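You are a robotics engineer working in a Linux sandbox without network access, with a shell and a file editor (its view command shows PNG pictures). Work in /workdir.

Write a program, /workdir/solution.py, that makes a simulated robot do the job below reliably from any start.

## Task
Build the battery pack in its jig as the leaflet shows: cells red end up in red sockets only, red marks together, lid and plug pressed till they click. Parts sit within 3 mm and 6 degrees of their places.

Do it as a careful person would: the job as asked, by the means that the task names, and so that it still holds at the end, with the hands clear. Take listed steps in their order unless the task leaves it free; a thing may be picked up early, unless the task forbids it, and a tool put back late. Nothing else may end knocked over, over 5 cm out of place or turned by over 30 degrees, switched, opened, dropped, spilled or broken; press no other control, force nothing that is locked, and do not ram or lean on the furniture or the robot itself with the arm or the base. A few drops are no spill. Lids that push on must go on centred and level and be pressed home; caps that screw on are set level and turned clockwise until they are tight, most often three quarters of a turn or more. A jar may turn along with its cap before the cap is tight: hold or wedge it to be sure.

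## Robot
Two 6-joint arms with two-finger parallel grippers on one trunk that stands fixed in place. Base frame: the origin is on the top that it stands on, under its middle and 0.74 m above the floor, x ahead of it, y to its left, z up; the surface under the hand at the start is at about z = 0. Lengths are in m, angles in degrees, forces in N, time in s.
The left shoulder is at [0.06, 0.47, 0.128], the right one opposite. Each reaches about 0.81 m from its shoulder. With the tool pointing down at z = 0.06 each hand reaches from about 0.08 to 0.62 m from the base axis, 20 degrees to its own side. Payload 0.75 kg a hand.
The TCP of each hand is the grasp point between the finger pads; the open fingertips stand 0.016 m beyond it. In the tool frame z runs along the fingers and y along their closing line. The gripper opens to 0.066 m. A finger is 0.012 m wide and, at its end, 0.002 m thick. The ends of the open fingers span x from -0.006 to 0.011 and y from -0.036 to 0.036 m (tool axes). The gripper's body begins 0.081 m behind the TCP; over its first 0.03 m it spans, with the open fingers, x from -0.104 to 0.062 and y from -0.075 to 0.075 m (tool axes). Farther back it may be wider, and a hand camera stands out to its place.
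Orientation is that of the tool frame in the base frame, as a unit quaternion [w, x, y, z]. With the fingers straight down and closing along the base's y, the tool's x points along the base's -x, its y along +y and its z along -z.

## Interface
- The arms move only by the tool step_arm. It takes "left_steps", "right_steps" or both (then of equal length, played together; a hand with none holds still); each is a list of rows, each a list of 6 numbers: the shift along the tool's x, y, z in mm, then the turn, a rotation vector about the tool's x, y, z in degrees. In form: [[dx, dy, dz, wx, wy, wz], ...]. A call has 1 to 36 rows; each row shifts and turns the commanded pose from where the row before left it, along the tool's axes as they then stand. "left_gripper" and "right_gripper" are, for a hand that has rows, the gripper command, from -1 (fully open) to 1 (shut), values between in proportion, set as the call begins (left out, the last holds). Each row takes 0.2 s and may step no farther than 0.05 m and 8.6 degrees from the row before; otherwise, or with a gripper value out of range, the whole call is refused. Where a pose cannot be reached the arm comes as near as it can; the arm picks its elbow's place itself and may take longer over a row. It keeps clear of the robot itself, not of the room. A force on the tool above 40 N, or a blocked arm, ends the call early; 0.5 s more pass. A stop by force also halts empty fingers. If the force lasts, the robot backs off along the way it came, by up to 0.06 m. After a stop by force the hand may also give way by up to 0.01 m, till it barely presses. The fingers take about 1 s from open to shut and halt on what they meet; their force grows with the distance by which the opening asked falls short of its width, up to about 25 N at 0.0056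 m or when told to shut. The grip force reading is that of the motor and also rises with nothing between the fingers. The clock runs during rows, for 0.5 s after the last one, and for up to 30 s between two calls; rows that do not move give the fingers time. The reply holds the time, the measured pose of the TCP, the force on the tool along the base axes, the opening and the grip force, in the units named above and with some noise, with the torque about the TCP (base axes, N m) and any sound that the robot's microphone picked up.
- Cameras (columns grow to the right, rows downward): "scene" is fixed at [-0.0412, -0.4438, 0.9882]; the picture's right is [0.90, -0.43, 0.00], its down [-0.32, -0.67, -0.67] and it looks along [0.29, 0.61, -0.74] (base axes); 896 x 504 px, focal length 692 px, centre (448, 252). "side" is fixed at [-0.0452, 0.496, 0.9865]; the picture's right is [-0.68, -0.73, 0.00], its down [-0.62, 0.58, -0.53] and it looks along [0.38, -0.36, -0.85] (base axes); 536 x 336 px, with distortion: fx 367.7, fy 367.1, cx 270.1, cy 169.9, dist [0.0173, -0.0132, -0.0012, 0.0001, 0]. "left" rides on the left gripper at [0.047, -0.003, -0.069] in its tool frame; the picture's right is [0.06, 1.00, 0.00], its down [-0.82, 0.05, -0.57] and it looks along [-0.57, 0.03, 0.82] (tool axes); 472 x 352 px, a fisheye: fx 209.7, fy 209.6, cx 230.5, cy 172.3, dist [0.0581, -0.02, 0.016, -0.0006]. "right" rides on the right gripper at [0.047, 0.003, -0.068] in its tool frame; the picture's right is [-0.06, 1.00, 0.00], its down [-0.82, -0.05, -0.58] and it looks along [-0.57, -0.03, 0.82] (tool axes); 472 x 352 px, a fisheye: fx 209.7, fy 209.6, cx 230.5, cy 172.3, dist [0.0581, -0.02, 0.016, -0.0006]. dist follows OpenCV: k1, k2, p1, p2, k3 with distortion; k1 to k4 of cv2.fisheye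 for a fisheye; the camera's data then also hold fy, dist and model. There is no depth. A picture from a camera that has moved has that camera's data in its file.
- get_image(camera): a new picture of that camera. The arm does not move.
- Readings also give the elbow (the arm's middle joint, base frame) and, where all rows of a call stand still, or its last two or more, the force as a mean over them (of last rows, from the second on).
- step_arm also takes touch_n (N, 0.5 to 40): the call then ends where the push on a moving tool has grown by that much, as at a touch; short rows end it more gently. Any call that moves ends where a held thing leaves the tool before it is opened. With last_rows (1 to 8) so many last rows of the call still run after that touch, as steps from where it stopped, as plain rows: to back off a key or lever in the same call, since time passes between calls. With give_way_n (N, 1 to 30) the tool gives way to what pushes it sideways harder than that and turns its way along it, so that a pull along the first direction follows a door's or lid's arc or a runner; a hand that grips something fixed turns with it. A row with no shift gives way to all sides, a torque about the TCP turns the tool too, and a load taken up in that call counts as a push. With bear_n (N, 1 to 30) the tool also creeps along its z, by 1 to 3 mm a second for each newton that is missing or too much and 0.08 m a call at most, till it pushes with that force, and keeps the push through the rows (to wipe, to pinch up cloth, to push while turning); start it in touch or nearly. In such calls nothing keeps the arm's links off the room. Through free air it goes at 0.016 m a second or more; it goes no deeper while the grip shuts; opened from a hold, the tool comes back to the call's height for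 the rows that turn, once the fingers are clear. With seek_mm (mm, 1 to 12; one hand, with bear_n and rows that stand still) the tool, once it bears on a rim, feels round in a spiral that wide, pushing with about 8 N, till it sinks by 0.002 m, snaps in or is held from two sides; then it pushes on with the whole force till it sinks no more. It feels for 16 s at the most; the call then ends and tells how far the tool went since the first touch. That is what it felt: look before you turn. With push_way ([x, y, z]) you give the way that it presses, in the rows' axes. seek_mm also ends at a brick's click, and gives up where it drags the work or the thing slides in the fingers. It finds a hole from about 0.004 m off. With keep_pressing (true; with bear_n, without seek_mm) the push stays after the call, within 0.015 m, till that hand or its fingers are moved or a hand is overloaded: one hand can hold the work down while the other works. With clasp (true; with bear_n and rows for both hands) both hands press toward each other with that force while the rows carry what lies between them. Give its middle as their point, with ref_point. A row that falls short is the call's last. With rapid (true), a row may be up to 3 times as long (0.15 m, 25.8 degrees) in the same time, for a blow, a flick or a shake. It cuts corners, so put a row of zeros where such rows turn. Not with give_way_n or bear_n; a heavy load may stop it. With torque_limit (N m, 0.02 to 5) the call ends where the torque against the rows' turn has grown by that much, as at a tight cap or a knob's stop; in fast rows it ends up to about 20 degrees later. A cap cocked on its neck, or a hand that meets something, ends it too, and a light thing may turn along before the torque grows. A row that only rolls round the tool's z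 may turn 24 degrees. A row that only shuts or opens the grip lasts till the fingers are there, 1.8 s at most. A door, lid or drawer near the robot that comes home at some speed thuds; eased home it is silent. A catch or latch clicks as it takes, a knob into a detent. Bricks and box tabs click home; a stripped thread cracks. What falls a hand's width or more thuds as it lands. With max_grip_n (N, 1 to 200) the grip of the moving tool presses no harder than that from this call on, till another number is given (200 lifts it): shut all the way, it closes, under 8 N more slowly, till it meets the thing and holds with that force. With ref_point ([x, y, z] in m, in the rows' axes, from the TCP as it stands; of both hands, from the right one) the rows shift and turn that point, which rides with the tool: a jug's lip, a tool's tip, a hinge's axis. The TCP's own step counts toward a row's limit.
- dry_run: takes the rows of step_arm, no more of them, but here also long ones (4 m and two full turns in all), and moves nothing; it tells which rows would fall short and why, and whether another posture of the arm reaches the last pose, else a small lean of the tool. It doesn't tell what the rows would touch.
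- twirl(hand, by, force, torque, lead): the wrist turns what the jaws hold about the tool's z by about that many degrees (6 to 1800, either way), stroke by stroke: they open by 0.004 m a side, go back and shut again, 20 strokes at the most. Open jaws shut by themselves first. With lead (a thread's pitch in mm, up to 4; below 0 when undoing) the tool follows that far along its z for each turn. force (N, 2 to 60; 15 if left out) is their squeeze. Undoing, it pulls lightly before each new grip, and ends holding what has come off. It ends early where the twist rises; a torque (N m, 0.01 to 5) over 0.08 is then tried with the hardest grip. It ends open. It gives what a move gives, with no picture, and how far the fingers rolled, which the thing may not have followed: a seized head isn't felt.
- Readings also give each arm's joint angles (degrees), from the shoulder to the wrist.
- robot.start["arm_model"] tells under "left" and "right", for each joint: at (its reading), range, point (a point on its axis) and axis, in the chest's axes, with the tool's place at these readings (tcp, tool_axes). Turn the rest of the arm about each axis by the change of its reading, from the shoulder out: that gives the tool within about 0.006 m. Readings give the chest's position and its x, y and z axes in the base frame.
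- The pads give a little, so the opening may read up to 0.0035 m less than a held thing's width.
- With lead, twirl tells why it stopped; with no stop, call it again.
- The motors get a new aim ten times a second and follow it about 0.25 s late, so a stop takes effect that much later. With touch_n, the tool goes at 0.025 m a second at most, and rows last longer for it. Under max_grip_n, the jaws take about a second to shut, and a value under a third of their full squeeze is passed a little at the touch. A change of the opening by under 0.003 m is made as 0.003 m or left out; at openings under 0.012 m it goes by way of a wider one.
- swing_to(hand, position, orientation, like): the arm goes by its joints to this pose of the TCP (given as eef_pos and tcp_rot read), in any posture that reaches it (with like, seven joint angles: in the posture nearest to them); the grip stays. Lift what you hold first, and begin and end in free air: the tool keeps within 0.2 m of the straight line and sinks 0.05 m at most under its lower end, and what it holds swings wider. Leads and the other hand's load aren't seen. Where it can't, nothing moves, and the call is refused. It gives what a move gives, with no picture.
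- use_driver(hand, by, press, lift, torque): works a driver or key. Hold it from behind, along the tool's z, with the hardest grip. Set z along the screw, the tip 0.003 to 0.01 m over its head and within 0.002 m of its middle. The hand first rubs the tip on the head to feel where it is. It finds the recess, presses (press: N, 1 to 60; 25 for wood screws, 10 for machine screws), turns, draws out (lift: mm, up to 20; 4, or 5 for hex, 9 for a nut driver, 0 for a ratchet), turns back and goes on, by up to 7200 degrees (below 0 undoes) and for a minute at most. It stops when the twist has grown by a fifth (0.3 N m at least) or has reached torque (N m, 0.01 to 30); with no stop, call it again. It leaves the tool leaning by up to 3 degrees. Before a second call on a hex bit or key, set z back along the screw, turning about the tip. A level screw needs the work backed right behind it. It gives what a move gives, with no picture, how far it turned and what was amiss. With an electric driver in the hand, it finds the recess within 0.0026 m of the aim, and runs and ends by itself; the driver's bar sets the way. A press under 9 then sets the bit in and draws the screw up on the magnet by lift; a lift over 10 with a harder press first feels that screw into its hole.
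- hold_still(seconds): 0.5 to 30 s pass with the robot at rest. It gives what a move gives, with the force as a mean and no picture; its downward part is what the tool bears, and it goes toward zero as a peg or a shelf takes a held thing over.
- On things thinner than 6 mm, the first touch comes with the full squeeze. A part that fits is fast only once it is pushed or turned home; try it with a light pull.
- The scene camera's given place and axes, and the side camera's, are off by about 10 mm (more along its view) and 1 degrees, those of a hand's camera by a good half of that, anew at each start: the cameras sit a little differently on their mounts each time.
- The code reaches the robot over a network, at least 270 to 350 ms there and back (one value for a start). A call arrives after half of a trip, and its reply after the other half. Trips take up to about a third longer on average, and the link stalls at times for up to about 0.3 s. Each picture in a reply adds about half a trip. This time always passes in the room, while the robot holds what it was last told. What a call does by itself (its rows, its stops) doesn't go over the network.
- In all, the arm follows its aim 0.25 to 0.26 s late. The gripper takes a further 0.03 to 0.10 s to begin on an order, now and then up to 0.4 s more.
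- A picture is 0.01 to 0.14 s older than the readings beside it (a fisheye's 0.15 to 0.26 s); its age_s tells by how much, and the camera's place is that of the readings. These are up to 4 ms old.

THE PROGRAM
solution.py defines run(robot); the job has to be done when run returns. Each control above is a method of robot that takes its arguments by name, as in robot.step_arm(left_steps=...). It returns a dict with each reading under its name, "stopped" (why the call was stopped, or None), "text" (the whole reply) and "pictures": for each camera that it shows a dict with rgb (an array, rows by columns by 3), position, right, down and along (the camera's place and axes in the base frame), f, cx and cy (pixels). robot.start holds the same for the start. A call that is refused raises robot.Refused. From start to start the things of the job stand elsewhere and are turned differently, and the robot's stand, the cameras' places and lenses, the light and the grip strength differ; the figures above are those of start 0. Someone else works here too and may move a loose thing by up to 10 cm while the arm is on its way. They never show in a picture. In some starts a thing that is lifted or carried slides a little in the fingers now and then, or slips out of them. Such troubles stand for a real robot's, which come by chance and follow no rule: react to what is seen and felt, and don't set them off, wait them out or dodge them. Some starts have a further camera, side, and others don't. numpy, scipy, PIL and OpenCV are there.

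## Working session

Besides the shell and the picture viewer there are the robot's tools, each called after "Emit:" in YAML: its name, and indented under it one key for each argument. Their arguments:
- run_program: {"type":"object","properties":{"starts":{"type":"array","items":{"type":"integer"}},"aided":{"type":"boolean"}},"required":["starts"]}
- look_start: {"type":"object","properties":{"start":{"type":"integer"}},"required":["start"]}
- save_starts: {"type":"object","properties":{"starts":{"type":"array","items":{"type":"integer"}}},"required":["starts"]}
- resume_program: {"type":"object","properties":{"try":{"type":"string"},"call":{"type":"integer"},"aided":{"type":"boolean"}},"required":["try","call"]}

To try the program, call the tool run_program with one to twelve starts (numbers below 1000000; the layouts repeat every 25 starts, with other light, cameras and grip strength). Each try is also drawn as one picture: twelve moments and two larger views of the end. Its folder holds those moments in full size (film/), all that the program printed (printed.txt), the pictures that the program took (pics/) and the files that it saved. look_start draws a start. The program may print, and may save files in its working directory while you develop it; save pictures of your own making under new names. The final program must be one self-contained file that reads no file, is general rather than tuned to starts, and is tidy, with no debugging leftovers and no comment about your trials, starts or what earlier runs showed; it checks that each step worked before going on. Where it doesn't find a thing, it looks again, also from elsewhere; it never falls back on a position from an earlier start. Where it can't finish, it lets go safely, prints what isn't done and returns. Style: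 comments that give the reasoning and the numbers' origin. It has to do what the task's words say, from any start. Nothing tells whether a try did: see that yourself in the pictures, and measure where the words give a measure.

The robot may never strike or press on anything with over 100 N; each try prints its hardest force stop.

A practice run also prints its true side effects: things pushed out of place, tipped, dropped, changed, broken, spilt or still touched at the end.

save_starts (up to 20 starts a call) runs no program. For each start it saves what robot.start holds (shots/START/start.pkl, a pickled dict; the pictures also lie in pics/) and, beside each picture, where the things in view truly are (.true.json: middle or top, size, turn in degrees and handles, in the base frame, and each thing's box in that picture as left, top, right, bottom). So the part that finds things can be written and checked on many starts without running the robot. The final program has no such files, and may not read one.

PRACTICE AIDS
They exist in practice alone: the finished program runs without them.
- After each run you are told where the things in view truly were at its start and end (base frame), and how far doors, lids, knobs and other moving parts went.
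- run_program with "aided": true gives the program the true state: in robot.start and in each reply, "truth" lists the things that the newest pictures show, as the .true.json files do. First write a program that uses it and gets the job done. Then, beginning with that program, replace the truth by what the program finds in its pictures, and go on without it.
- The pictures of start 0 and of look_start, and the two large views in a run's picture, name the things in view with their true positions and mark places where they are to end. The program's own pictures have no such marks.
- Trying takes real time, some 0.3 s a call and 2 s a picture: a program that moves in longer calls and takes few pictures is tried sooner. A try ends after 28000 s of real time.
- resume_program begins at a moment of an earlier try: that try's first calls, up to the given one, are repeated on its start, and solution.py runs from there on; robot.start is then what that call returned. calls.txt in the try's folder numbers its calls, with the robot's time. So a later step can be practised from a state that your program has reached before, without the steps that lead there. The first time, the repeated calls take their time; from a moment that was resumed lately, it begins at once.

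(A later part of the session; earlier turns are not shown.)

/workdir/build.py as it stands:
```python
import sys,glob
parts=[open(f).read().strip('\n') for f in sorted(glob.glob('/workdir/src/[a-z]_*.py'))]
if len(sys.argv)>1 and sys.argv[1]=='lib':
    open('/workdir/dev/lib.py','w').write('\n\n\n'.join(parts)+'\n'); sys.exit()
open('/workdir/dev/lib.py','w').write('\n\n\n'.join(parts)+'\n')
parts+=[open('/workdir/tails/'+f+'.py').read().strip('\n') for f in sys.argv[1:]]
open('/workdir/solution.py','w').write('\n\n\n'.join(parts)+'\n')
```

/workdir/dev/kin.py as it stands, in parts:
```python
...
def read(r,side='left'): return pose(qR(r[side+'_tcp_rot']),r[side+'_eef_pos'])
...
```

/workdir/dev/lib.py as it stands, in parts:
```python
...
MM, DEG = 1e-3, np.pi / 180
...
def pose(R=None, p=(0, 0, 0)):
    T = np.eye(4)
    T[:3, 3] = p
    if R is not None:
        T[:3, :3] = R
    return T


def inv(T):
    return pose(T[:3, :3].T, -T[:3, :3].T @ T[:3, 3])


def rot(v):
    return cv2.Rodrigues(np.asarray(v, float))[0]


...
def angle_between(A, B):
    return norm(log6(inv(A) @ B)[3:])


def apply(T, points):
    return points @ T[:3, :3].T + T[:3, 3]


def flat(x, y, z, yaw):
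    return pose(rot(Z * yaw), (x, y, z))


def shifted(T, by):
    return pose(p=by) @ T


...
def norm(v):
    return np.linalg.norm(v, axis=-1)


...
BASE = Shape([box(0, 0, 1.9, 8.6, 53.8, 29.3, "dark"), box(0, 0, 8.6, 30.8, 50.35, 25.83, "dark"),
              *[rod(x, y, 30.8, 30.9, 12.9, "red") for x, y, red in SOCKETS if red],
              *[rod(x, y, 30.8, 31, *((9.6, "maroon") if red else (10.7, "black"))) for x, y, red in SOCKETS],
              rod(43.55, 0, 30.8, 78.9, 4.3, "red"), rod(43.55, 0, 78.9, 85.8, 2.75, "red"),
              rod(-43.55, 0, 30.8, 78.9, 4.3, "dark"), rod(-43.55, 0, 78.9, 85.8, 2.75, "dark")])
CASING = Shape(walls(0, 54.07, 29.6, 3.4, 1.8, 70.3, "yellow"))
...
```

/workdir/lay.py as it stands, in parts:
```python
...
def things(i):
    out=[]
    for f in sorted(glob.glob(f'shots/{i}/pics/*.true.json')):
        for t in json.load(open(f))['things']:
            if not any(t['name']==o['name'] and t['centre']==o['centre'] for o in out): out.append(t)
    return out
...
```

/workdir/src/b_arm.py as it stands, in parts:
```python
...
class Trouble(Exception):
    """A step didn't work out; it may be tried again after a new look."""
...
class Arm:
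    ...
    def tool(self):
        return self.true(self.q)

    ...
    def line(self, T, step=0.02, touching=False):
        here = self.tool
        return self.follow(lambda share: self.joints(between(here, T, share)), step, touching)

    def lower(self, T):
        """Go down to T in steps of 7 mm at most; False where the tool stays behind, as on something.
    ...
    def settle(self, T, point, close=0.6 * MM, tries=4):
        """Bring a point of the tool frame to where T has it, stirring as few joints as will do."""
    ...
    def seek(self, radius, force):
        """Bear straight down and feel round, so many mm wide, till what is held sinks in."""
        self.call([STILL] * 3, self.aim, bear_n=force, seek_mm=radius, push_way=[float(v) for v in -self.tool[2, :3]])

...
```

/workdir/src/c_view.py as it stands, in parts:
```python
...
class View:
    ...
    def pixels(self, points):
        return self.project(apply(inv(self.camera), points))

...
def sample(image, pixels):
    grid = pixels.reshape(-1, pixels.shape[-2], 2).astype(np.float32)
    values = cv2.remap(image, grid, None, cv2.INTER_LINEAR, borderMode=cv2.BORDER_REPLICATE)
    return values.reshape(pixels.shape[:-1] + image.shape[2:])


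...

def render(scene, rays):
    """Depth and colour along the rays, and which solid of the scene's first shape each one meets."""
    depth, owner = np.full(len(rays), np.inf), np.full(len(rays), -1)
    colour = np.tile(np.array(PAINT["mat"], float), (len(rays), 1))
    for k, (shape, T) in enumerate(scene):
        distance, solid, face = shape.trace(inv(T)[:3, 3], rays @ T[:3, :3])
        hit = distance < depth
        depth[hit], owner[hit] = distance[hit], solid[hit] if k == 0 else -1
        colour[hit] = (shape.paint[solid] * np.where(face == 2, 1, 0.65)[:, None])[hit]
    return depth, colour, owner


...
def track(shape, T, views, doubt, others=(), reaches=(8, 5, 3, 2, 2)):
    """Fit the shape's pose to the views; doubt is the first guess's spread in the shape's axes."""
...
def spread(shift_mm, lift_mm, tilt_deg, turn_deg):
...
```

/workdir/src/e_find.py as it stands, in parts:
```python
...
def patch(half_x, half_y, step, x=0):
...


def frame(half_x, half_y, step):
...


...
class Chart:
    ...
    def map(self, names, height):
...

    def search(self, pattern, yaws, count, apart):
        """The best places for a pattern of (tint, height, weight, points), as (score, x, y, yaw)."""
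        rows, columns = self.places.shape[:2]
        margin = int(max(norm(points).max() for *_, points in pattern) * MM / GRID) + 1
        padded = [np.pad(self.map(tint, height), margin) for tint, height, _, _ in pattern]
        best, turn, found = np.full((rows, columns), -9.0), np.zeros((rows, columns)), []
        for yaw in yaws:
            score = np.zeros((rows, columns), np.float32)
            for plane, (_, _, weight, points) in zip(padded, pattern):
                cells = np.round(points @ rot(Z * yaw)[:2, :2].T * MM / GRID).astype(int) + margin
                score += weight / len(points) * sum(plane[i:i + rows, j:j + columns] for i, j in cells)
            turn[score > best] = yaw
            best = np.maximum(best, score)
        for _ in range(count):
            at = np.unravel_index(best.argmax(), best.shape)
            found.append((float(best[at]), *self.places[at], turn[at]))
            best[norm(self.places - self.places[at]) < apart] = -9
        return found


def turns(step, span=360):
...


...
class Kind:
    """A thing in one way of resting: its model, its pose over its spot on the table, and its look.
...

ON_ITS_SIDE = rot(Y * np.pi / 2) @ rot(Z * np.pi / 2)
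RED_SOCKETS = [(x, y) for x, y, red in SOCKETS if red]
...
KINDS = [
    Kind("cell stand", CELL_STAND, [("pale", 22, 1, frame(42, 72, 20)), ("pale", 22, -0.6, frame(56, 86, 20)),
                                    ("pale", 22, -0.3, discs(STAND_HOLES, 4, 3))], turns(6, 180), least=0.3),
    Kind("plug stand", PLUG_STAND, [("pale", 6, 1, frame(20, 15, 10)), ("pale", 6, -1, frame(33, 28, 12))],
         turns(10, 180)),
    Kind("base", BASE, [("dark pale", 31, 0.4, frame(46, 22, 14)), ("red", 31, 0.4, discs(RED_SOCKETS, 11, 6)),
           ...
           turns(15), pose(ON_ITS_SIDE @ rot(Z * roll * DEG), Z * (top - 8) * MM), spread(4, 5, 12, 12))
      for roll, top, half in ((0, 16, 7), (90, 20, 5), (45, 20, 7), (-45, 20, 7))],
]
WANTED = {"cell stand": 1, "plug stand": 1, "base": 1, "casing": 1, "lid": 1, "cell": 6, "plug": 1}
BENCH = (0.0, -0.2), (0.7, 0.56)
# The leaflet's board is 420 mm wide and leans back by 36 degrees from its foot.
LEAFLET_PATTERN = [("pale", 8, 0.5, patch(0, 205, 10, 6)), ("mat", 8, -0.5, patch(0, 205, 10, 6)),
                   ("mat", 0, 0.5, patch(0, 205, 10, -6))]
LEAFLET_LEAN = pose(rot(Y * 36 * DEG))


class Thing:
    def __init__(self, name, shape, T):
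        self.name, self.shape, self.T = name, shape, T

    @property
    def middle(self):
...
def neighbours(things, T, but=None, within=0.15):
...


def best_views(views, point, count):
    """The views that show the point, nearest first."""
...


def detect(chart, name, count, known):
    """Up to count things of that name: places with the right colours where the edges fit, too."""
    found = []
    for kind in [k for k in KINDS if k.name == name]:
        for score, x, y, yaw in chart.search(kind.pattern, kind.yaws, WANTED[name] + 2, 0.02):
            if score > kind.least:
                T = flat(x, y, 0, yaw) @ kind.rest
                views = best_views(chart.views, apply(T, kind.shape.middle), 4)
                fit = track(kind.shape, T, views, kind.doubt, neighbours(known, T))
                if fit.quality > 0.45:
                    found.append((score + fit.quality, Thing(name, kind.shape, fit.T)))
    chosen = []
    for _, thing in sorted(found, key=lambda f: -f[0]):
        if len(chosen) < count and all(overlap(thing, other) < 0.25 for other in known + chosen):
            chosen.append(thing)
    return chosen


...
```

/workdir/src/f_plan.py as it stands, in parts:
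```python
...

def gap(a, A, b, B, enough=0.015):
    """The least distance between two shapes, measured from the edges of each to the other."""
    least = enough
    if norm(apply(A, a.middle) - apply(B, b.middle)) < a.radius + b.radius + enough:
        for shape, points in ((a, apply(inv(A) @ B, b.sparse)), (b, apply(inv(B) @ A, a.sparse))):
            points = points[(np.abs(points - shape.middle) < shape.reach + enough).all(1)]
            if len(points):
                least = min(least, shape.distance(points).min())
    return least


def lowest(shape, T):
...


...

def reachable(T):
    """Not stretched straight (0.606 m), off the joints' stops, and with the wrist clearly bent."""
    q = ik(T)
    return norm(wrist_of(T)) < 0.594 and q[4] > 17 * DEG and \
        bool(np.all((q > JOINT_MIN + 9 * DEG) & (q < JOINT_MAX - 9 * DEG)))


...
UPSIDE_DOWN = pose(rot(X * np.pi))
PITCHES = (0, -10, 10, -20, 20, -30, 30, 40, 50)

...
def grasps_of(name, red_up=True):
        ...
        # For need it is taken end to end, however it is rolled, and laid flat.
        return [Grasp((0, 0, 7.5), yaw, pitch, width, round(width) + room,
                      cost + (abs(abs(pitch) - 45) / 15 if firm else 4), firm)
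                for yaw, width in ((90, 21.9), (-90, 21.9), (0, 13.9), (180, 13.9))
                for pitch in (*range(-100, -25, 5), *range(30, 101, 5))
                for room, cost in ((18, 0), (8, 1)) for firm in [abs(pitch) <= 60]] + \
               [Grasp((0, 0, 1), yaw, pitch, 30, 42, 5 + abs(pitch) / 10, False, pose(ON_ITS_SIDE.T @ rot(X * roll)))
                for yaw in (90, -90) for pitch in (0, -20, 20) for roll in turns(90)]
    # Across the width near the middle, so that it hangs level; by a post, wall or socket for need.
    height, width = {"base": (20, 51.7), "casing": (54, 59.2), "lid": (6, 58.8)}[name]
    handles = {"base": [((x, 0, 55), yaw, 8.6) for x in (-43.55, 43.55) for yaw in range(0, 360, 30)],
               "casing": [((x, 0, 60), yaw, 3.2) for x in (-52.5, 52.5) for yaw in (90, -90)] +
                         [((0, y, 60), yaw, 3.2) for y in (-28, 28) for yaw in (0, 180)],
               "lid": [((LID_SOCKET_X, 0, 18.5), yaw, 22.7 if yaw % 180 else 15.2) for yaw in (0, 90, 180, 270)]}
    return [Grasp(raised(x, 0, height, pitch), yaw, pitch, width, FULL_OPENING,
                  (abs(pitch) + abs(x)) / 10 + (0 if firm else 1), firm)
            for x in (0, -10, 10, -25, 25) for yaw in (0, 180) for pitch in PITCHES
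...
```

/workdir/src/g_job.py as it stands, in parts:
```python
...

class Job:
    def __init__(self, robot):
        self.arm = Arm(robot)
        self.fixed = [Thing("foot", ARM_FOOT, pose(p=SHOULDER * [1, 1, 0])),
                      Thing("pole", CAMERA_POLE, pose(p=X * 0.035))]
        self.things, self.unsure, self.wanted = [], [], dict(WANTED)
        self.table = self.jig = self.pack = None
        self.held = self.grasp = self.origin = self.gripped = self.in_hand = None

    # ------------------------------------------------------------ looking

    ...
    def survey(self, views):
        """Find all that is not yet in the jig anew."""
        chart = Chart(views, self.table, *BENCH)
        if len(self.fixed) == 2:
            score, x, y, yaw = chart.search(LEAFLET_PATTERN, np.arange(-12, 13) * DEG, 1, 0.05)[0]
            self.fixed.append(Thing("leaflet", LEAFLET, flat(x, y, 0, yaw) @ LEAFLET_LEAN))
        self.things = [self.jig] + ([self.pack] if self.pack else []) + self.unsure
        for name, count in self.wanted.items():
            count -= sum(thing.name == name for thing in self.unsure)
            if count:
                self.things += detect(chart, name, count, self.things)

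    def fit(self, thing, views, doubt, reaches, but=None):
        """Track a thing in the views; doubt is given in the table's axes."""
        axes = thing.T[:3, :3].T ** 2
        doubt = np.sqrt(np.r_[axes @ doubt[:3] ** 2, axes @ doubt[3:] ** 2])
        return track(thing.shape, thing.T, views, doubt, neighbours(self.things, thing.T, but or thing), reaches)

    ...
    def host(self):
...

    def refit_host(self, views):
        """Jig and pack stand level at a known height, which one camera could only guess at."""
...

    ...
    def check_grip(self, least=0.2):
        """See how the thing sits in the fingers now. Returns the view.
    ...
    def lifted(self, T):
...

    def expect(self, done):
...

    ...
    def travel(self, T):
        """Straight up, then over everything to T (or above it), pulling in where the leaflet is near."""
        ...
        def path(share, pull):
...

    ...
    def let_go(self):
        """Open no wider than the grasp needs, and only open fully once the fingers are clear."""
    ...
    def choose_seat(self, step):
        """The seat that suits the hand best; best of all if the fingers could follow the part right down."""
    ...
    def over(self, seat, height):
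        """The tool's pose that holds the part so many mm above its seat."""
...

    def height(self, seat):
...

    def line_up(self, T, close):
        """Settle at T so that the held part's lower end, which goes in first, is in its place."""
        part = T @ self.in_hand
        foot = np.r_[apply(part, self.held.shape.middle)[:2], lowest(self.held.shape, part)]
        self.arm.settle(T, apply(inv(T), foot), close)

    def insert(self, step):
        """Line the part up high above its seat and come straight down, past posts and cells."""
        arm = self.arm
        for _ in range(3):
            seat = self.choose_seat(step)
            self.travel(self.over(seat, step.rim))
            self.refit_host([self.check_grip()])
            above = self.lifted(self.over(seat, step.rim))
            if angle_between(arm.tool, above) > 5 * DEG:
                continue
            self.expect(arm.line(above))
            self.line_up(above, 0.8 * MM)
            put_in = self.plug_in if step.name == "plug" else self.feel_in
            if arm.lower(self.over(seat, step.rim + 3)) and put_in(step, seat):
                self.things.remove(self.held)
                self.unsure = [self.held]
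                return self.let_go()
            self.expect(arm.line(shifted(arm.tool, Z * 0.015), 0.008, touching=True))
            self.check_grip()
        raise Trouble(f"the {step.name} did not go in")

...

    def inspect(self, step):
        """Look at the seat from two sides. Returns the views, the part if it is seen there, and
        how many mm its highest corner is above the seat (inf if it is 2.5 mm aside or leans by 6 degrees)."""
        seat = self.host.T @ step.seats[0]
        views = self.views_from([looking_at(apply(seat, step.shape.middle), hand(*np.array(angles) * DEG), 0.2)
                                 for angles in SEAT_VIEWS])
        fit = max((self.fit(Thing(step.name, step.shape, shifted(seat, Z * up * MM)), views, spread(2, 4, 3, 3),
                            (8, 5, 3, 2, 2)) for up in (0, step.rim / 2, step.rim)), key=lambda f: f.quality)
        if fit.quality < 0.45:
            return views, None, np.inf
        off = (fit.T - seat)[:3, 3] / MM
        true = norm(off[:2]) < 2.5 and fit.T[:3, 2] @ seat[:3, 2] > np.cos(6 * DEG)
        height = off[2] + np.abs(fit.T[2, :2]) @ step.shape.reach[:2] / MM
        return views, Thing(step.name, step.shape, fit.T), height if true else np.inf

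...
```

View /tmp/s.png

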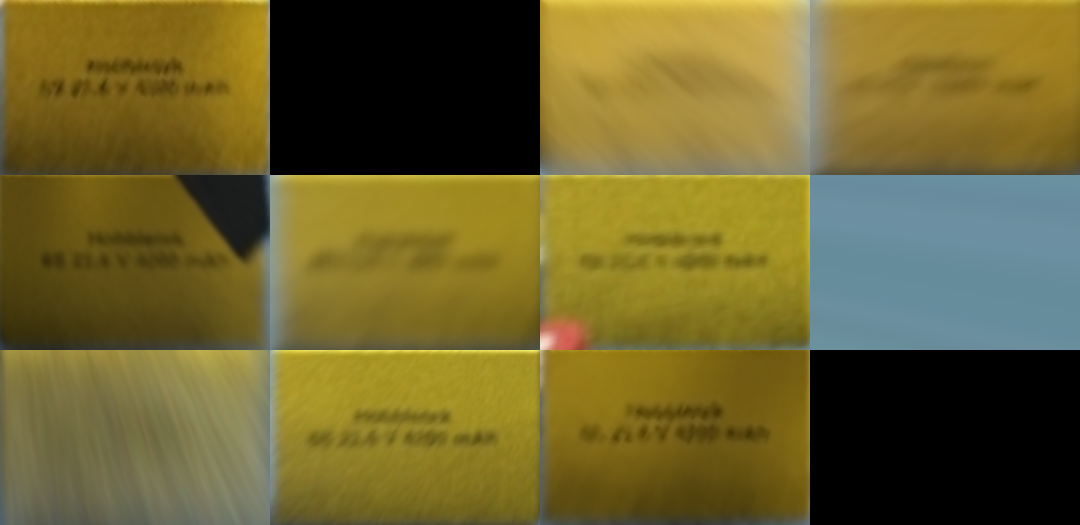

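```bash
cd /workdir && cat > dev/ed.py <<'EOF'
class Ed:
    def __init__(s,p): s.p='/workdir/'+p; s.s=open(s.p).read()
    def rep(s,a,b):
        assert s.s.count(a)==1,(s.s.count(a),a)
        s.s=s.s.replace(a,b); return s
    def cut(s,a,b,new=''):
        i=s.s.index(a); j=s.s.index(b,i); old=s.s[i:j]; s.s=s.s[:i]+new+s.s[j:]; return old
    def save(s): open(s.p,'w').write(s.s)
EOF
python - <<'EOF'
import sys; sys.path.insert(0,'/workdir/dev')
from ed import Ed
f=Ed('src/f_plan.py'); moved=f.cut('def gap(','def reachable(')
f.rep("PITCHES = (0, -10, 10, -20, 20, -30, 30, 40, 50)","PITCHES = (0, -10, 10, -20, 20, -30, 30, -40, 40, -50, 50, -60, 60)")
f.rep("    # Across the width near the middle, so that it hangs level; by a post, wall or socket for need.",
      "    # Across the width near the middle, so that it hangs level. For need by a post, wall or socket:\n    # taken there aslant, even a part that lies on its side can be stood up.")
f.save()
c=Ed('src/c_view.py'); c.rep("def render(scene, rays):",moved+"def render(scene, rays):"); c.save()
e=Ed('src/e_find.py')
e.rep("    def search(self, pattern, yaws, count, apart):","    def search(self, pattern, yaws, count, apart, level=0):")
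e.rep("np.pad(self.map(tint, height), margin)","np.pad(self.map(tint, height + level), margin)")
e.rep('''ON_ITS_SIDE = rot(Y''','''def tipped(shape, turn_deg):
    """The pose of a shape that has fallen over by this rotation vector, with its middle over the spot."""
    T = pose(rot(turn_deg * DEG))
    return shifted(T, -np.r_[apply(T, shape.middle)[:2], lowest(shape, T) - MM])


ON_ITS_SIDE = rot(Y''')
e.rep('''      for roll, top, half in ((0, 16, 7), (90, 20, 5), (45, 20, 7), (-45, 20, 7))],
]
''','''      for roll, top, half in ((0, 16, 7), (90, 20, 5), (45, 20, 7), (-45, 20, 7))],
]
# How else a part may lie after a fall. The base's flange props it up by 9 degrees.
FALLEN = [
    Kind("casing", CASING, [("yellow", 59, 1, patch(48, 29, 12)), ("yellow", 59, -0.5, frame(62, 43, 15))],
         turns(8, 180), tipped(CASING, X * 90), spread(4, 3, 3, 8), least=0.3),
    Kind("casing", CASING, [("yellow", 108, 1, patch(29, 24, 12)), ("yellow", 108, -0.5, frame(43, 38, 15))],
         turns(8, 180), tipped(CASING, Y * 90), spread(4, 3, 3, 8), least=0.3),
    *[Kind("base", BASE, [("dark", 55, 0.6, patch(46, 8, 8) + [0, 24 * side]), ("dark", 55, -0.4, patch(30, 8, 8) - [0, 20 * side]),
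                          ("red", 24, 0.4, patch(0, 14, 7, 43.5) - [0, 18 * side])],
           turns(8), tipped(BASE, X * 99 * side), spread(4, 3, 5, 8), least=0.3) for side in (1, -1)],
]
# Heights in mm that it may land on: mat, jig, cell stand, base, cells or casing, lid.
LEVELS = (0, 8, 22, 39, 86, 99)
''')
e.cut('def detect(','    chosen = []','''def detect(chart, kinds, count, known, level=0):
    """Up to count things of these kinds: places with the right colours where the edges fit, too.

    Above the mat a thing must rest on a known one, and it may well lean.
    """
    found = []
    for kind in kinds:
        for score, x, y, yaw in chart.search(kind.pattern, kind.yaws, WANTED[kind.name] + 2, 0.02, level):
            T = flat(x, y, level * MM, yaw) @ kind.rest
            if score > kind.least and (not level or any(gap(kind.shape, T, t.shape, t.T) < 0.01 for t in known)):
                views = best_views(chart.views, apply(T, kind.shape.middle), 4)
                fit = track(kind.shape, T, views, kind.doubt * (3 if level else 1), neighbours(known, T))
                if kind.shape is CASING and abs(fit.T[2, 1]) > 0.8:
                    fit.T = max((fit.T, fit.T @ pose(rot(Y * np.pi), Z * 0.072)), key=lambda T: label_ink(T, views))
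                if fit.quality > 0.45:
                    found.append((score + fit.quality, Thing(kind.name, kind.shape, fit.T)))
''')
e.rep('def detect(','''def label_ink(T, views):
    """The edges of a lying casing don't tell its foot, but its label does: the first line is
    38 mm long and 44 mm from the foot. This is how much darker that stretch is than its row."""
    x = np.linspace(-38, 38, 39)
    row = apply(T, np.c_[x, np.full(39, 29.6 * np.sign(T[2, 1])), np.full(39, 44)] * MM)
    shades = [sample(v.rgb, v.pixels(row)).sum(1) for v in views if sample(v.clear, v.pixels(row)).min() > 0.5]
    return sum(shade[np.abs(x) > 22].mean() - shade[np.abs(x) < 17].mean() for shade in shades)


def detect(''')
e.save()
g=Ed('src/g_job.py')
g.cut('''        for name, count in self.wanted.items():''','    def fit(self','''        for kinds, level in [(KINDS, 0), (FALLEN, 0)] + [(KINDS + FALLEN, level) for level in LEVELS[1:]]:
            for name, count in self.wanted.items():
                count -= sum(thing.name == name for thing in self.things)
                if count > 0 and not (level and "stand" in name):
                    self.things += detect(chart, [k for k in kinds if k.name == name], count, self.things, level)

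''')
g.cut('    def insert(self, step):','    def inspect(','''    def approach(self, step):
        """Line the part up high above its seat and come straight down, past posts and cells.

        Returns the seat; None if the part has turned in the fingers or met something on the way.
        """
        seat = self.choose_seat(step)
        self.travel(self.over(seat, step.rim))
        self.refit_host([self.check_grip()])
        above = self.lifted(self.over(seat, step.rim))
        if angle_between(self.arm.tool, above) > 5 * DEG:
            return None
        self.expect(self.arm.line(above))
        self.line_up(above, 0.8 * MM)
        return seat if self.arm.lower(self.over(seat, step.rim + 3)) else None

    def aim(self, step, seat):
        """Look again and line the part up 3 mm over the rim. There is no room for a large correction."""
        self.refit_host([self.check_grip()])
        start, here = self.over(seat, step.rim + 3), self.arm.tool
        if norm(apply(start @ inv(here), self.foot(here))[:2] - self.foot(here)[:2]) > 4 * MM or \\
                angle_between(start, here) > 8 * DEG:
            return False
        if angle_between(start, here) > 2 * DEG:
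            self.arm.line(start, 0.004)
        self.line_up(start, 0.5 * MM)
        return True

    def insert(self, step):
        """The joints stick and slip by about 1 mm at the hand, which is all the play the parts have.
        So a miss is normal: lift, and try the next of the ATTEMPTS."""
        put_in, seat = self.plug_in if step.name == "plug" else self.feel_in, None
        for ahead, radius in ATTEMPTS:
            seat = self.approach(step) if seat is None else seat
            if seat is not None:
                aimed = shifted(seat, ahead * MM * self.host.T[:3, :3].T @ np.cross(self.arm.tool[:3, 1], Z))
                if not self.aim(step, aimed):
                    seat = None
                elif put_in(step, aimed, radius):
                    self.things.remove(self.held)
                    self.unsure = [self.held]
                    return self.let_go()
                else:
                    self.arm.line(self.over(seat, step.rim + 3), 0.004, touching=True)
        raise Trouble(f"the {step.name} did not go in")

    def feel_in(self, step, seat, radius):
        """From just above the rim, get the part into its opening. How deep it gets tells if it is in."""
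        arm = self.arm
        arm.line(self.over(seat, step.rim - 6.5), 0.004, touching=True)
        depth = step.rim - self.height(seat)
        entered = depth > 5.5 or depth > 3.5 and arm.reply["left_ft_force"][2] < 7
        if radius and not entered and not arm.clicked:
            arm.seek(radius, 9)
            entered = step.rim - self.height(seat) > 5
        if entered and not arm.clicked:
            arm.line(shifted(arm.tool, Z * ((step.let_go or -3) - self.height(seat)) * MM), 0.004, touching=True)
            if not step.let_go and self.height(seat) > 2 and not arm.clicked:
                arm.seek(4, 9)  # a long part can tip in the fingers, one end in and one on the rim
            self.check_grip()
        return arm.clicked or entered and self.height(seat) < step.let_go + 4

    def plug_in(self, step, seat, radius):
        """The plug meets its catch 2 mm in, so its height says little: feel round and push till it clicks.

        If it is held from the sides and still doesn't click, it is left standing, to be pressed.
        """
        arm = self.arm
        arm.line(self.over(seat, step.rim - 5), 0.004, touching=True)
        if not arm.clicked:
            arm.seek(radius or 2, 18)
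        return arm.clicked or radius and "it sank" in (arm.reply["stopped"] or "")

''')
g.cut('    def line_up(','    def approach(','''    def foot(self, T):
        """Where the held part's lower end, which goes in first, is with the tool at T."""
        part = T @ self.in_hand
        return np.r_[apply(part, self.held.shape.middle)[:2], lowest(self.held.shape, part)]

    def line_up(self, T, close):
        self.arm.settle(T, apply(inv(T), self.foot(T)), close)

''')
g.rep('''

class Job:''','''# For each attempt at a seat, in mm: how far ahead to aim, and how wide to feel round on the rim
# after a miss. The camera is least sure along its view, and that way a part tips in the fingers
# rather than slide along the rim.
ATTEMPTS = [(0, 0), (0, 0), (1.3, 0), (-1.3, 0), (0, 3), (2.2, 0), (-2.2, 0), (1, 4), (-1, 4), (0, 5)]


class Job:''')
g.save()
EOF
python build.py dbg; cat dev/t_det.py | head -30; grep -h "seek_mm" runs/0[12][90]*/log.txt | grep -i "18" | cut -c1-250 | head -5
```

```text
"""python dev/t_det.py NNN.. : first survey of logged tries against the truth"""
from tru import *
import glob
np.set_printoptions(precision=1)
def survey(D,V):
    j=Job.__new__(Job); j.table=D['table']; j.jig=Thing('jig',JIG,D['things'][0][1]); j.pack=None; j.unsure=[]; j.wanted=dict(WANTED); j.fixed=[0,0]; j.survey(V); return j
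if __name__=='__main__':
 for pre in sys.argv[1:]:
  for r in sorted(glob.glob(f'/workdir/runs/{pre}*/log.pkl')):
    run=r.split('/')[3]; D,arm,view=loadrun(run); A=aligner(D); j=survey(D,[view(i) for i in range(15)]); tr={}
    for p in D['pics'][:15]:
        for t in p['truth']:
            if t['name'] in NAMES: tr[(t['name'],*t['centre'])]=t
    E=[];msg=[]
    for t in tr.values():
        c=apply(A,np.array(t['centre'])); m=[x for x in j.things if x.name==NAMES[t['name']] and norm(x.middle-c)<.012]
        if not m: msg.append(('MISS',t['name'],t['centre'])); continue
        E.append((m[0].middle-c)*1e3)
        if t['name']=='safety plug': msg.append(('plug',E[-1],'roll',round(np.arcsin(min(1,abs(m[0].T[2,0])))/DEG),'tilt',round(np.arccos(m[0].T[2,2])/DEG),t['tilt'],t['foot_top_z']))
    print(run,len(j.things),'rms',np.sqrt(np.mean(np.square(E),0)),*msg,flush=True)
  call t985.2 {'bear_n': 18, 'seek_mm': 2} stopped in row 3 (left hand): it sank and bears again, or is held from two sides; the commanded pose is now th ['the left tool went since the first touch: [0.0015, -0.0002, -0.0084]', 'heard: snap'] open 0.0
  call t1141.5 {'bear_n': 18, 'seek_mm': 2}  ['the left tool went since the first touch: [0.0003, -0.001, -0.0002]'] open 0.0211 F [2.3, -2.1, 6.4] [ 2.1 -1.5  6.3  0.1 -1.   0.1]
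  call t1155.5 {'bear_n': 18, 'seek_mm': 3} stopped in row 3 (left hand): it sank and bears again, or is held from two sides; the commanded pose is now th ['the left tool went since the first touch: [-0.0013, 0.0001, -0.0063]', 'heard: snap'] open 0.
  call t1109.7 {'bear_n': 18, 'seek_mm': 2} stopped in row 3 (left hand): it sank and bears again, or is held from two sides; the commanded pose is now th ['the left tool went since the first touch: [-0.0005, 0.0001, -0.0065]', 'heard: snap'] open 0.
  call t836.8 {'bear_n': 18, 'seek_mm': 2} stopped in row 3 (left hand): it sank and bears again, or is held from two sides; the commanded pose is now th ['the left tool went since the first touch: [-0.0003, 0.0003, -0.0058]', 'heard: snap'] open 0.0
```

```bash
cd /workdir && wc -l src/* tails/* && ls dev runs | head -150
```

```text
  134 src/a_geom.py
  191 src/b_arm.py
  313 src/c_view.py
   32 src/d_parts.py
  257 src/e_find.py
  125 src/f_plan.py
  546 src/g_job.py
   39 tails/collect.py
   18 tails/creep.py
   79 tails/dbg.py
   55 tails/ins1.py
   14 tails/settle.py
   12 tails/stops.py
 1815 total
dev:
aimerr.py
crop.py
dims.py
ed.py
errfit.py
errfit2.py
fing.py
fitdims.py
heights.py
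held.py
held2.py
held3.py
held4.py
jigs.py
kin.py
label.py
lib.py
models.py
runs
sh2.py
sheet.py
shots
show.py
slides.py
summ.py
t_cal.py
t_cal2.py
t_det.py
t_dims.py
t_dims2.py
t_dims2b.py
t_dims3.py
t_fing.py
t_job.py
t_lag.py
t_mem.py
t_p12.py
t_plan.py
t_plug.py
t_settle.py
tru.py
vis.py
xlib.py

runs:
003_start19
004_start0
005_start0
006_start0
006_start12
006_start14
006_start2
006_start5
006_start9
007_start9
008_start14
008_start21
009_start11
009_start12
009_start15
009_start19
009_start2
009_start39
009_start5
009_start6
009_start7
009_start9
010_start2
010_start9
011_start9
012_start7
013_start7
014_start7
015_start7
016_start0
016_start1
016_start2
016_start3
016_start4
016_start5
017_start10
017_start11
017_start12
017_start13
017_start14
017_start15
017_start6
017_start7
017_start8
017_start9
018_start10
018_start12
018_start14
018_start15
018_start16
018_start7
018_start8
018_start9
019_start0
019_start12
019_start16
019_start2
019_start3
019_start4
019_start7
020_start12
020_start16
020_start17
020_start18
020_start19
020_start20
020_start21
020_start7
```

```bash
cd /workdir && cat src/a_geom.py src/b_arm.py
```

```text
import contextlib
import functools
import itertools

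import cv2
import numpy as np
from scipy.optimize import least_squares
from scipy.spatial.transform import Rotation

MM, DEG = 1e-3, np.pi / 180
X, Y, Z = np.eye(3)


# ---------------------------------------------------------------- rigid motions (4 x 4 matrices)

def pose(R=None, p=(0, 0, 0)):
    T = np.eye(4)
    T[:3, 3] = p
    if R is not None:
        T[:3, :3] = R
    return T


def inv(T):
    return pose(T[:3, :3].T, -T[:3, :3].T @ T[:3, 3])


def rot(v):
    return cv2.Rodrigues(np.asarray(v, float))[0]


def exp6(x):
    return pose(rot(x[3:6]), x[:3])


def log6(T):
    return np.r_[T[:3, 3], Rotation.from_matrix(T[:3, :3]).as_rotvec()]


def angle_between(A, B):
    return norm(log6(inv(A) @ B)[3:])


def apply(T, points):
    return points @ T[:3, :3].T + T[:3, 3]


def flat(x, y, z, yaw):
    return pose(rot(Z * yaw), (x, y, z))


def shifted(T, by):
    return pose(p=by) @ T


def heading(T):
    return np.arctan2(T[1, 0], T[0, 0])


def wrap(angle):
    return (angle + np.pi) % (2 * np.pi) - np.pi


def norm(v):
    return np.linalg.norm(v, axis=-1)


def hand(yaw, pitch=0.0, roll=0.0):
    """Tool axes with the fingers down and the camera looking toward the heading yaw.

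    A positive pitch swings the fingertips forward, so that the camera's side goes down.
    """
    return rot(Z * yaw) @ rot(-Y * pitch) @ rot(X * roll) @ np.diag([-1.0, 1.0, -1.0])


# ---------------------------------------------------------------- kinematics of the left arm

# Link lengths and joint ranges as robot.start["arm_model"] gives them.
SHOULDER = np.array([0.06, 0.47, 0.128])
UPPER_ARM = np.array([0.06, 0.0, 0.3])
FOREARM, HAND = 0.3, 0.1997
JOINT_MIN = np.array([-175, -104, 2, -175, -105, -175]) * DEG
JOINT_MAX = np.array([175, 70, 178, 175, 126, 175]) * DEG


def chain(q):
    """The tool's pose, and a point on and the direction of each joint's axis."""
    R1 = rot(Z * q[0])
    elbow = SHOULDER + R1 @ rot(Y * q[1]) @ UPPER_ARM
    R3 = R1 @ rot(Y * (q[1] + q[2]))
    wrist = elbow + FOREARM * R3[:, 2]
    R5 = R3 @ rot(Z * q[3]) @ rot(Y * q[4])
    tool = pose(R5 @ rot(Z * q[5]), wrist + HAND * R5[:, 2])
    points = np.array([SHOULDER, SHOULDER, elbow, wrist, wrist, wrist])
    return tool, points, np.array([Z, R1[:, 1], R1[:, 1], R3[:, 2], R5[:, 1], R5[:, 2]])


def fk(q):
    return chain(q)[0]


def bend(radius, height):
    """Shoulder and elbow angle that put the wrist at this place in the arm's plane, elbow up."""
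    upper, span = norm(UPPER_ARM), np.hypot(radius, height)
    cosine = (upper ** 2 + span ** 2 - FOREARM ** 2) / (2 * upper * span)
    lean = np.arctan2(radius, height) - np.arccos(np.clip(cosine, -1, 1))
    shoulder = lean - np.arctan2(UPPER_ARM[0], UPPER_ARM[2])
    forearm = np.arctan2(radius - upper * np.sin(lean), height - upper * np.cos(lean))
    return shoulder, forearm - shoulder


def wrist_of(T):
    return T[:3, 3] - HAND * T[:3, 2] - SHOULDER


def ik(T):
    w = wrist_of(T)
    waist = np.arctan2(w[1], w[0])
    shoulder, elbow = bend(np.hypot(w[0], w[1]), w[2])
    M = (rot(Z * waist) @ rot(Y * (shoulder + elbow))).T @ T[:3, :3]
    return np.array([waist, shoulder, elbow, np.arctan2(M[1, 2], M[0, 2]),
                     np.arccos(np.clip(M[2, 2], -1, 1)), np.arctan2(M[2, 1], -M[2, 0])])


def weight_torques(q):
    """Each joint's load in N m, with 0.9 kg guessed for upper arm, forearm and hand each."""
    tool, points, axes = chain(q)
    centres = [(1, (points[1] + points[2]) / 2), (2, 0.4 * points[2] + 0.6 * points[3]),
               (5, points[3] + 0.085 * tool[:3, 2] - 0.008 * tool[:3, 0])]
    torques = np.zeros(6)
    for last, centre in centres:
        lever = centre - points[:last + 1]
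        torques[:last + 1] += 8.8 * (axes[:last + 1, 1] * lever[:, 0] - axes[:last + 1, 0] * lever[:, 1])
    return torques
# ---------------------------------------------------------------- moving the arm

class Trouble(Exception):
    """A step didn't work out; it may be tried again after a new look."""


def pose_in(reply, side):
    w, x, y, z = reply[side + "_tcp_rot"]
    return pose(Rotation.from_quat([x, y, z, w]).as_matrix(), reply[side + "_eef_pos"])


def rows_along(poses):
    steps = [log6(inv(a) @ b) for a, b in zip(poses, poses[1:])]
    return [[float(v) for v in np.r_[s[:3] / MM, s[3:] / DEG]] for s in steps]


def between(A, B, share):
    step = log6(inv(A) @ B)
    return A @ exp6(step * share)


def swept(a, b, share, pull=0.0):
    """Joints part way from a to b; the wrist's height and distance change evenly, less a pull inward."""
    q = a + (b - a) * share
    wa, wb = wrist_of(fk(a)), wrist_of(fk(b))
    radius = norm(wa[:2]) * (1 - share) + norm(wb[:2]) * share - pull * np.sin(np.pi * share)
    lean = q[1] + q[2] + q[4]
    q[1], q[2] = bend(radius, wa[2] * (1 - share) + wb[2] * share)
    q[4] = lean - q[1] - q[2]
    return q


# The hand camera's nominal place and axes in the tool frame, from the robot's description.
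MOUNT = pose(Rotation.from_matrix([[0.0603, -0.817, -0.574], [0.998, 0.0493, 0.0348],
                                   [0.0, -0.575, 0.818]]).as_matrix(), (0.0472, -0.0029, -0.0685))
FULL_OPENING = 66
STILL = [0.0] * 6
# How far a joint trails its aim, measured over many moves: by friction, which grows with the
# joint's load in N m, and by sag under that load.
FRICTION = np.array([0.12, 0.15, 0.15, 0.15, 0.16, 0.22]) * DEG
FRICTION_PER_LOAD = 0.07 * DEG
SAG_PER_LOAD = np.array([0, 0.12, 0.1, 0.1, 0.1, 0]) * DEG
# A joint that breaks loose lands about this far from where it was sent.
JUMP = np.array([0.04, 0.04, 0.04, 0.1, 0.1, 0.1]) * DEG


class Arm:
    """The left arm. Poses are true ones, once offset, flex and mount have been calibrated."""

    def __init__(self, robot):
        self.robot = robot
        self.offset, self.flex, self.mount = np.zeros(6), np.zeros(6), MOUNT
        self.way, self.bias = np.zeros(6), np.zeros(6)
        self.clicked = self.dropped = False
        self.take(robot.start)
        self.aim, self.moves = self.q + self.lag(self.q, 0), 1

    def take(self, reply):
        self.reply = reply
        self.q = ik(pose_in(reply, "left"))
        self.opening = reply["left_opening"]
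        self.dropped |= "left the tool" in (reply["stopped"] or "")
        self.listen(reply)

    def listen(self, reply):
        heard = reply["text"].partition("heard:")[2].partition("\n")[0]
        self.clicked |= "snap" in heard or "click" in heard

    def true(self, q):
        return fk(q + self.offset + self.flex * weight_torques(q))

    @property
    def tool(self):
        return self.true(self.q)

    def joints(self, T):
        q = ik(T) - self.offset
        return q - self.flex * weight_torques(q)

    def lag(self, q, way):
        load = weight_torques(q)
        return (FRICTION + FRICTION_PER_LOAD * np.abs(load)) * way - SAG_PER_LOAD * load

    def call(self, rows, aim, **options):
        """One step_arm that ends at this aim; False if it was stopped. The aim is then the tool's pose."""
        try:
            self.take(self.robot.step_arm(left_steps=rows, **options))
        except self.robot.Refused as refusal:
            raise Trouble(f"a move was refused: {refusal}") from refusal
        self.aim = aim.copy()
        if self.reply["stopped"] or "bear_n" in options:
            self.aim, self.moves, self.bias = self.q.copy(), 1, -self.lag(self.q, self.way)
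        return not self.reply["stopped"]

    def play(self, aims):
        """Go through these joint aims, in calls of 36 rows at most."""
        parts = [aims[k:k + 36] for k in range(0, len(aims), 36)]
        return all(self.call(rows_along([fk(q) for q in [self.aim, *part]]), part[-1]) for part in parts)

    def follow(self, curve, step, touching=False):
        """Move the joints along curve(0..1), eased in and out, with their lag fed forward.

        What the model of the lag misses in free air holds for the next degree or two. Over long
        moves its mean is an error in the aim itself, which is only known from summing up rows.
        """
        probe = [fk(curve(s)) for s in np.linspace(0, 1, 9)]
        moves = np.array([log6(inv(a) @ b) for a, b in zip(probe, probe[1:])])
        need = 8 * max(norm(moves[:, :3]).max() / step, norm(moves[:, 3:]).max() / (6 * DEG))
        count = int(np.ceil(need + 0.3)) + (2 if need > 2 else 0)
        pace = np.minimum(1, np.minimum(np.arange(count) + 1, count - np.arange(count)) / 3)
        start, extreme, aims = self.q, self.q.copy(), []
        for share in np.cumsum(pace) / pace.sum():
            q = curve(share)
            turned = np.abs(q - extreme) > 0.04 * DEG
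            self.way[turned] = np.sign(q - extreme)[turned]
            extreme[turned] = q[turned]
            bias = self.bias * np.exp(-np.abs(q - start) / (2 * DEG))
            aims.append(q + self.lag(q, self.way) + bias)
        self.bias = bias
        done = self.play(aims + [aims[-1]])
        if done and not touching:
            if np.abs(self.q - start).max() > 8 * DEG:
                self.moves = min(self.moves + 1, 10)
                self.aim -= (self.aim - self.q - self.lag(self.q, self.way)) / self.moves
            self.bias = self.aim - self.q - self.lag(self.q, self.way)
        return done

    def line(self, T, step=0.02, touching=False):
        here = self.tool
        return self.follow(lambda share: self.joints(between(here, T, share)), step, touching)

    def lower(self, T):
        """Go down to T in steps of 7 mm at most; False where the tool stays behind, as on something.

        The arm gives 1 mm to 1.5 N, so this feels a touch at some 5 to 15 N. The force reading
        can't do that: friction alone swings it by 10 N.
        """
        here = self.tool
        count = int(np.ceil(max(here[2, 3] - T[2, 3], MM) / 0.007))
        for k in range(count):
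            goal = between(here, T, (k + 1) / count)
            if not self.line(goal, 0.004, touching=True) or self.tool[2, 3] > goal[2, 3] + 3.5 * MM:
                return False
        return True

    def settle(self, T, point, close=0.6 * MM, tries=4):
        """Bring a point of the tool frame to where T has it, stirring as few joints as will do."""
        goal = self.joints(T)
        for _ in range(tries):
            tool, points, axes = chain(self.q)
            effect = np.c_[np.cross(axes, apply(tool, point) - points) * [1, 1, 0.3], axes * [0.02, 0.02, 0.05]]
            error = goal - self.q
            if norm(error @ effect) < close:
                break
            options = []
            for use in map(np.array, list(itertools.product((False, True), repeat=6))[1:]):
                step = np.zeros(6)
                step[use] = np.linalg.lstsq(effect[use].T, error @ effect, rcond=None)[0]
                noise = norm(effect) * JUMP * use
                options.append((norm((error - step) @ effect) ** 2 + noise @ noise + 1e-4 * step @ step, step))
            step = np.clip(min(options, key=lambda option: option[0])[1], -2 * DEG, 2 * DEG)
            way = np.where(step != 0, np.sign(step), self.way)
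            aim = self.aim + step + 0.8 * (self.lag(self.q, way) - self.lag(self.q, self.way))
            self.way = way
            self.play([aim, aim])
        self.bias = self.aim - self.q - self.lag(self.q, self.way)

    def seek(self, radius, force):
        """Bear straight down and feel round, so many mm wide, till what is held sinks in."""
        self.call([STILL] * 3, self.aim, bear_n=force, seek_mm=radius, push_way=[float(v) for v in -self.tool[2, :3]])

    def grip(self, opening):
        """Open to so many mm; 0 shuts with the full force."""
        self.dropped = False
        self.call([STILL], self.aim, left_gripper=1 - 2 * opening / FULL_OPENING)

    def snap(self):
        reply = self.robot.get_image(camera="left")
        self.listen(reply)
        data = reply["pictures"]["left"]
        axes = np.array([data["right"], data["down"], data["along"]]).T
        self.q = ik(pose(Rotation.from_matrix(axes).as_matrix(), data["position"]) @ inv(MOUNT))
        return data


def park_right_arm(robot):
    """The left arm does the whole job; the right one only has to be out of its way."""
    here = pose_in(robot.start, "right")
    if here[1, 3] > -0.3:
        away = pose(here[:3, :3], (0.32, -0.42, max(here[2, 3], 0.24)))
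        robot.step_arm(right_steps=rows_along([between(here, away, s) for s in np.linspace(0, 1, 25)]))
```

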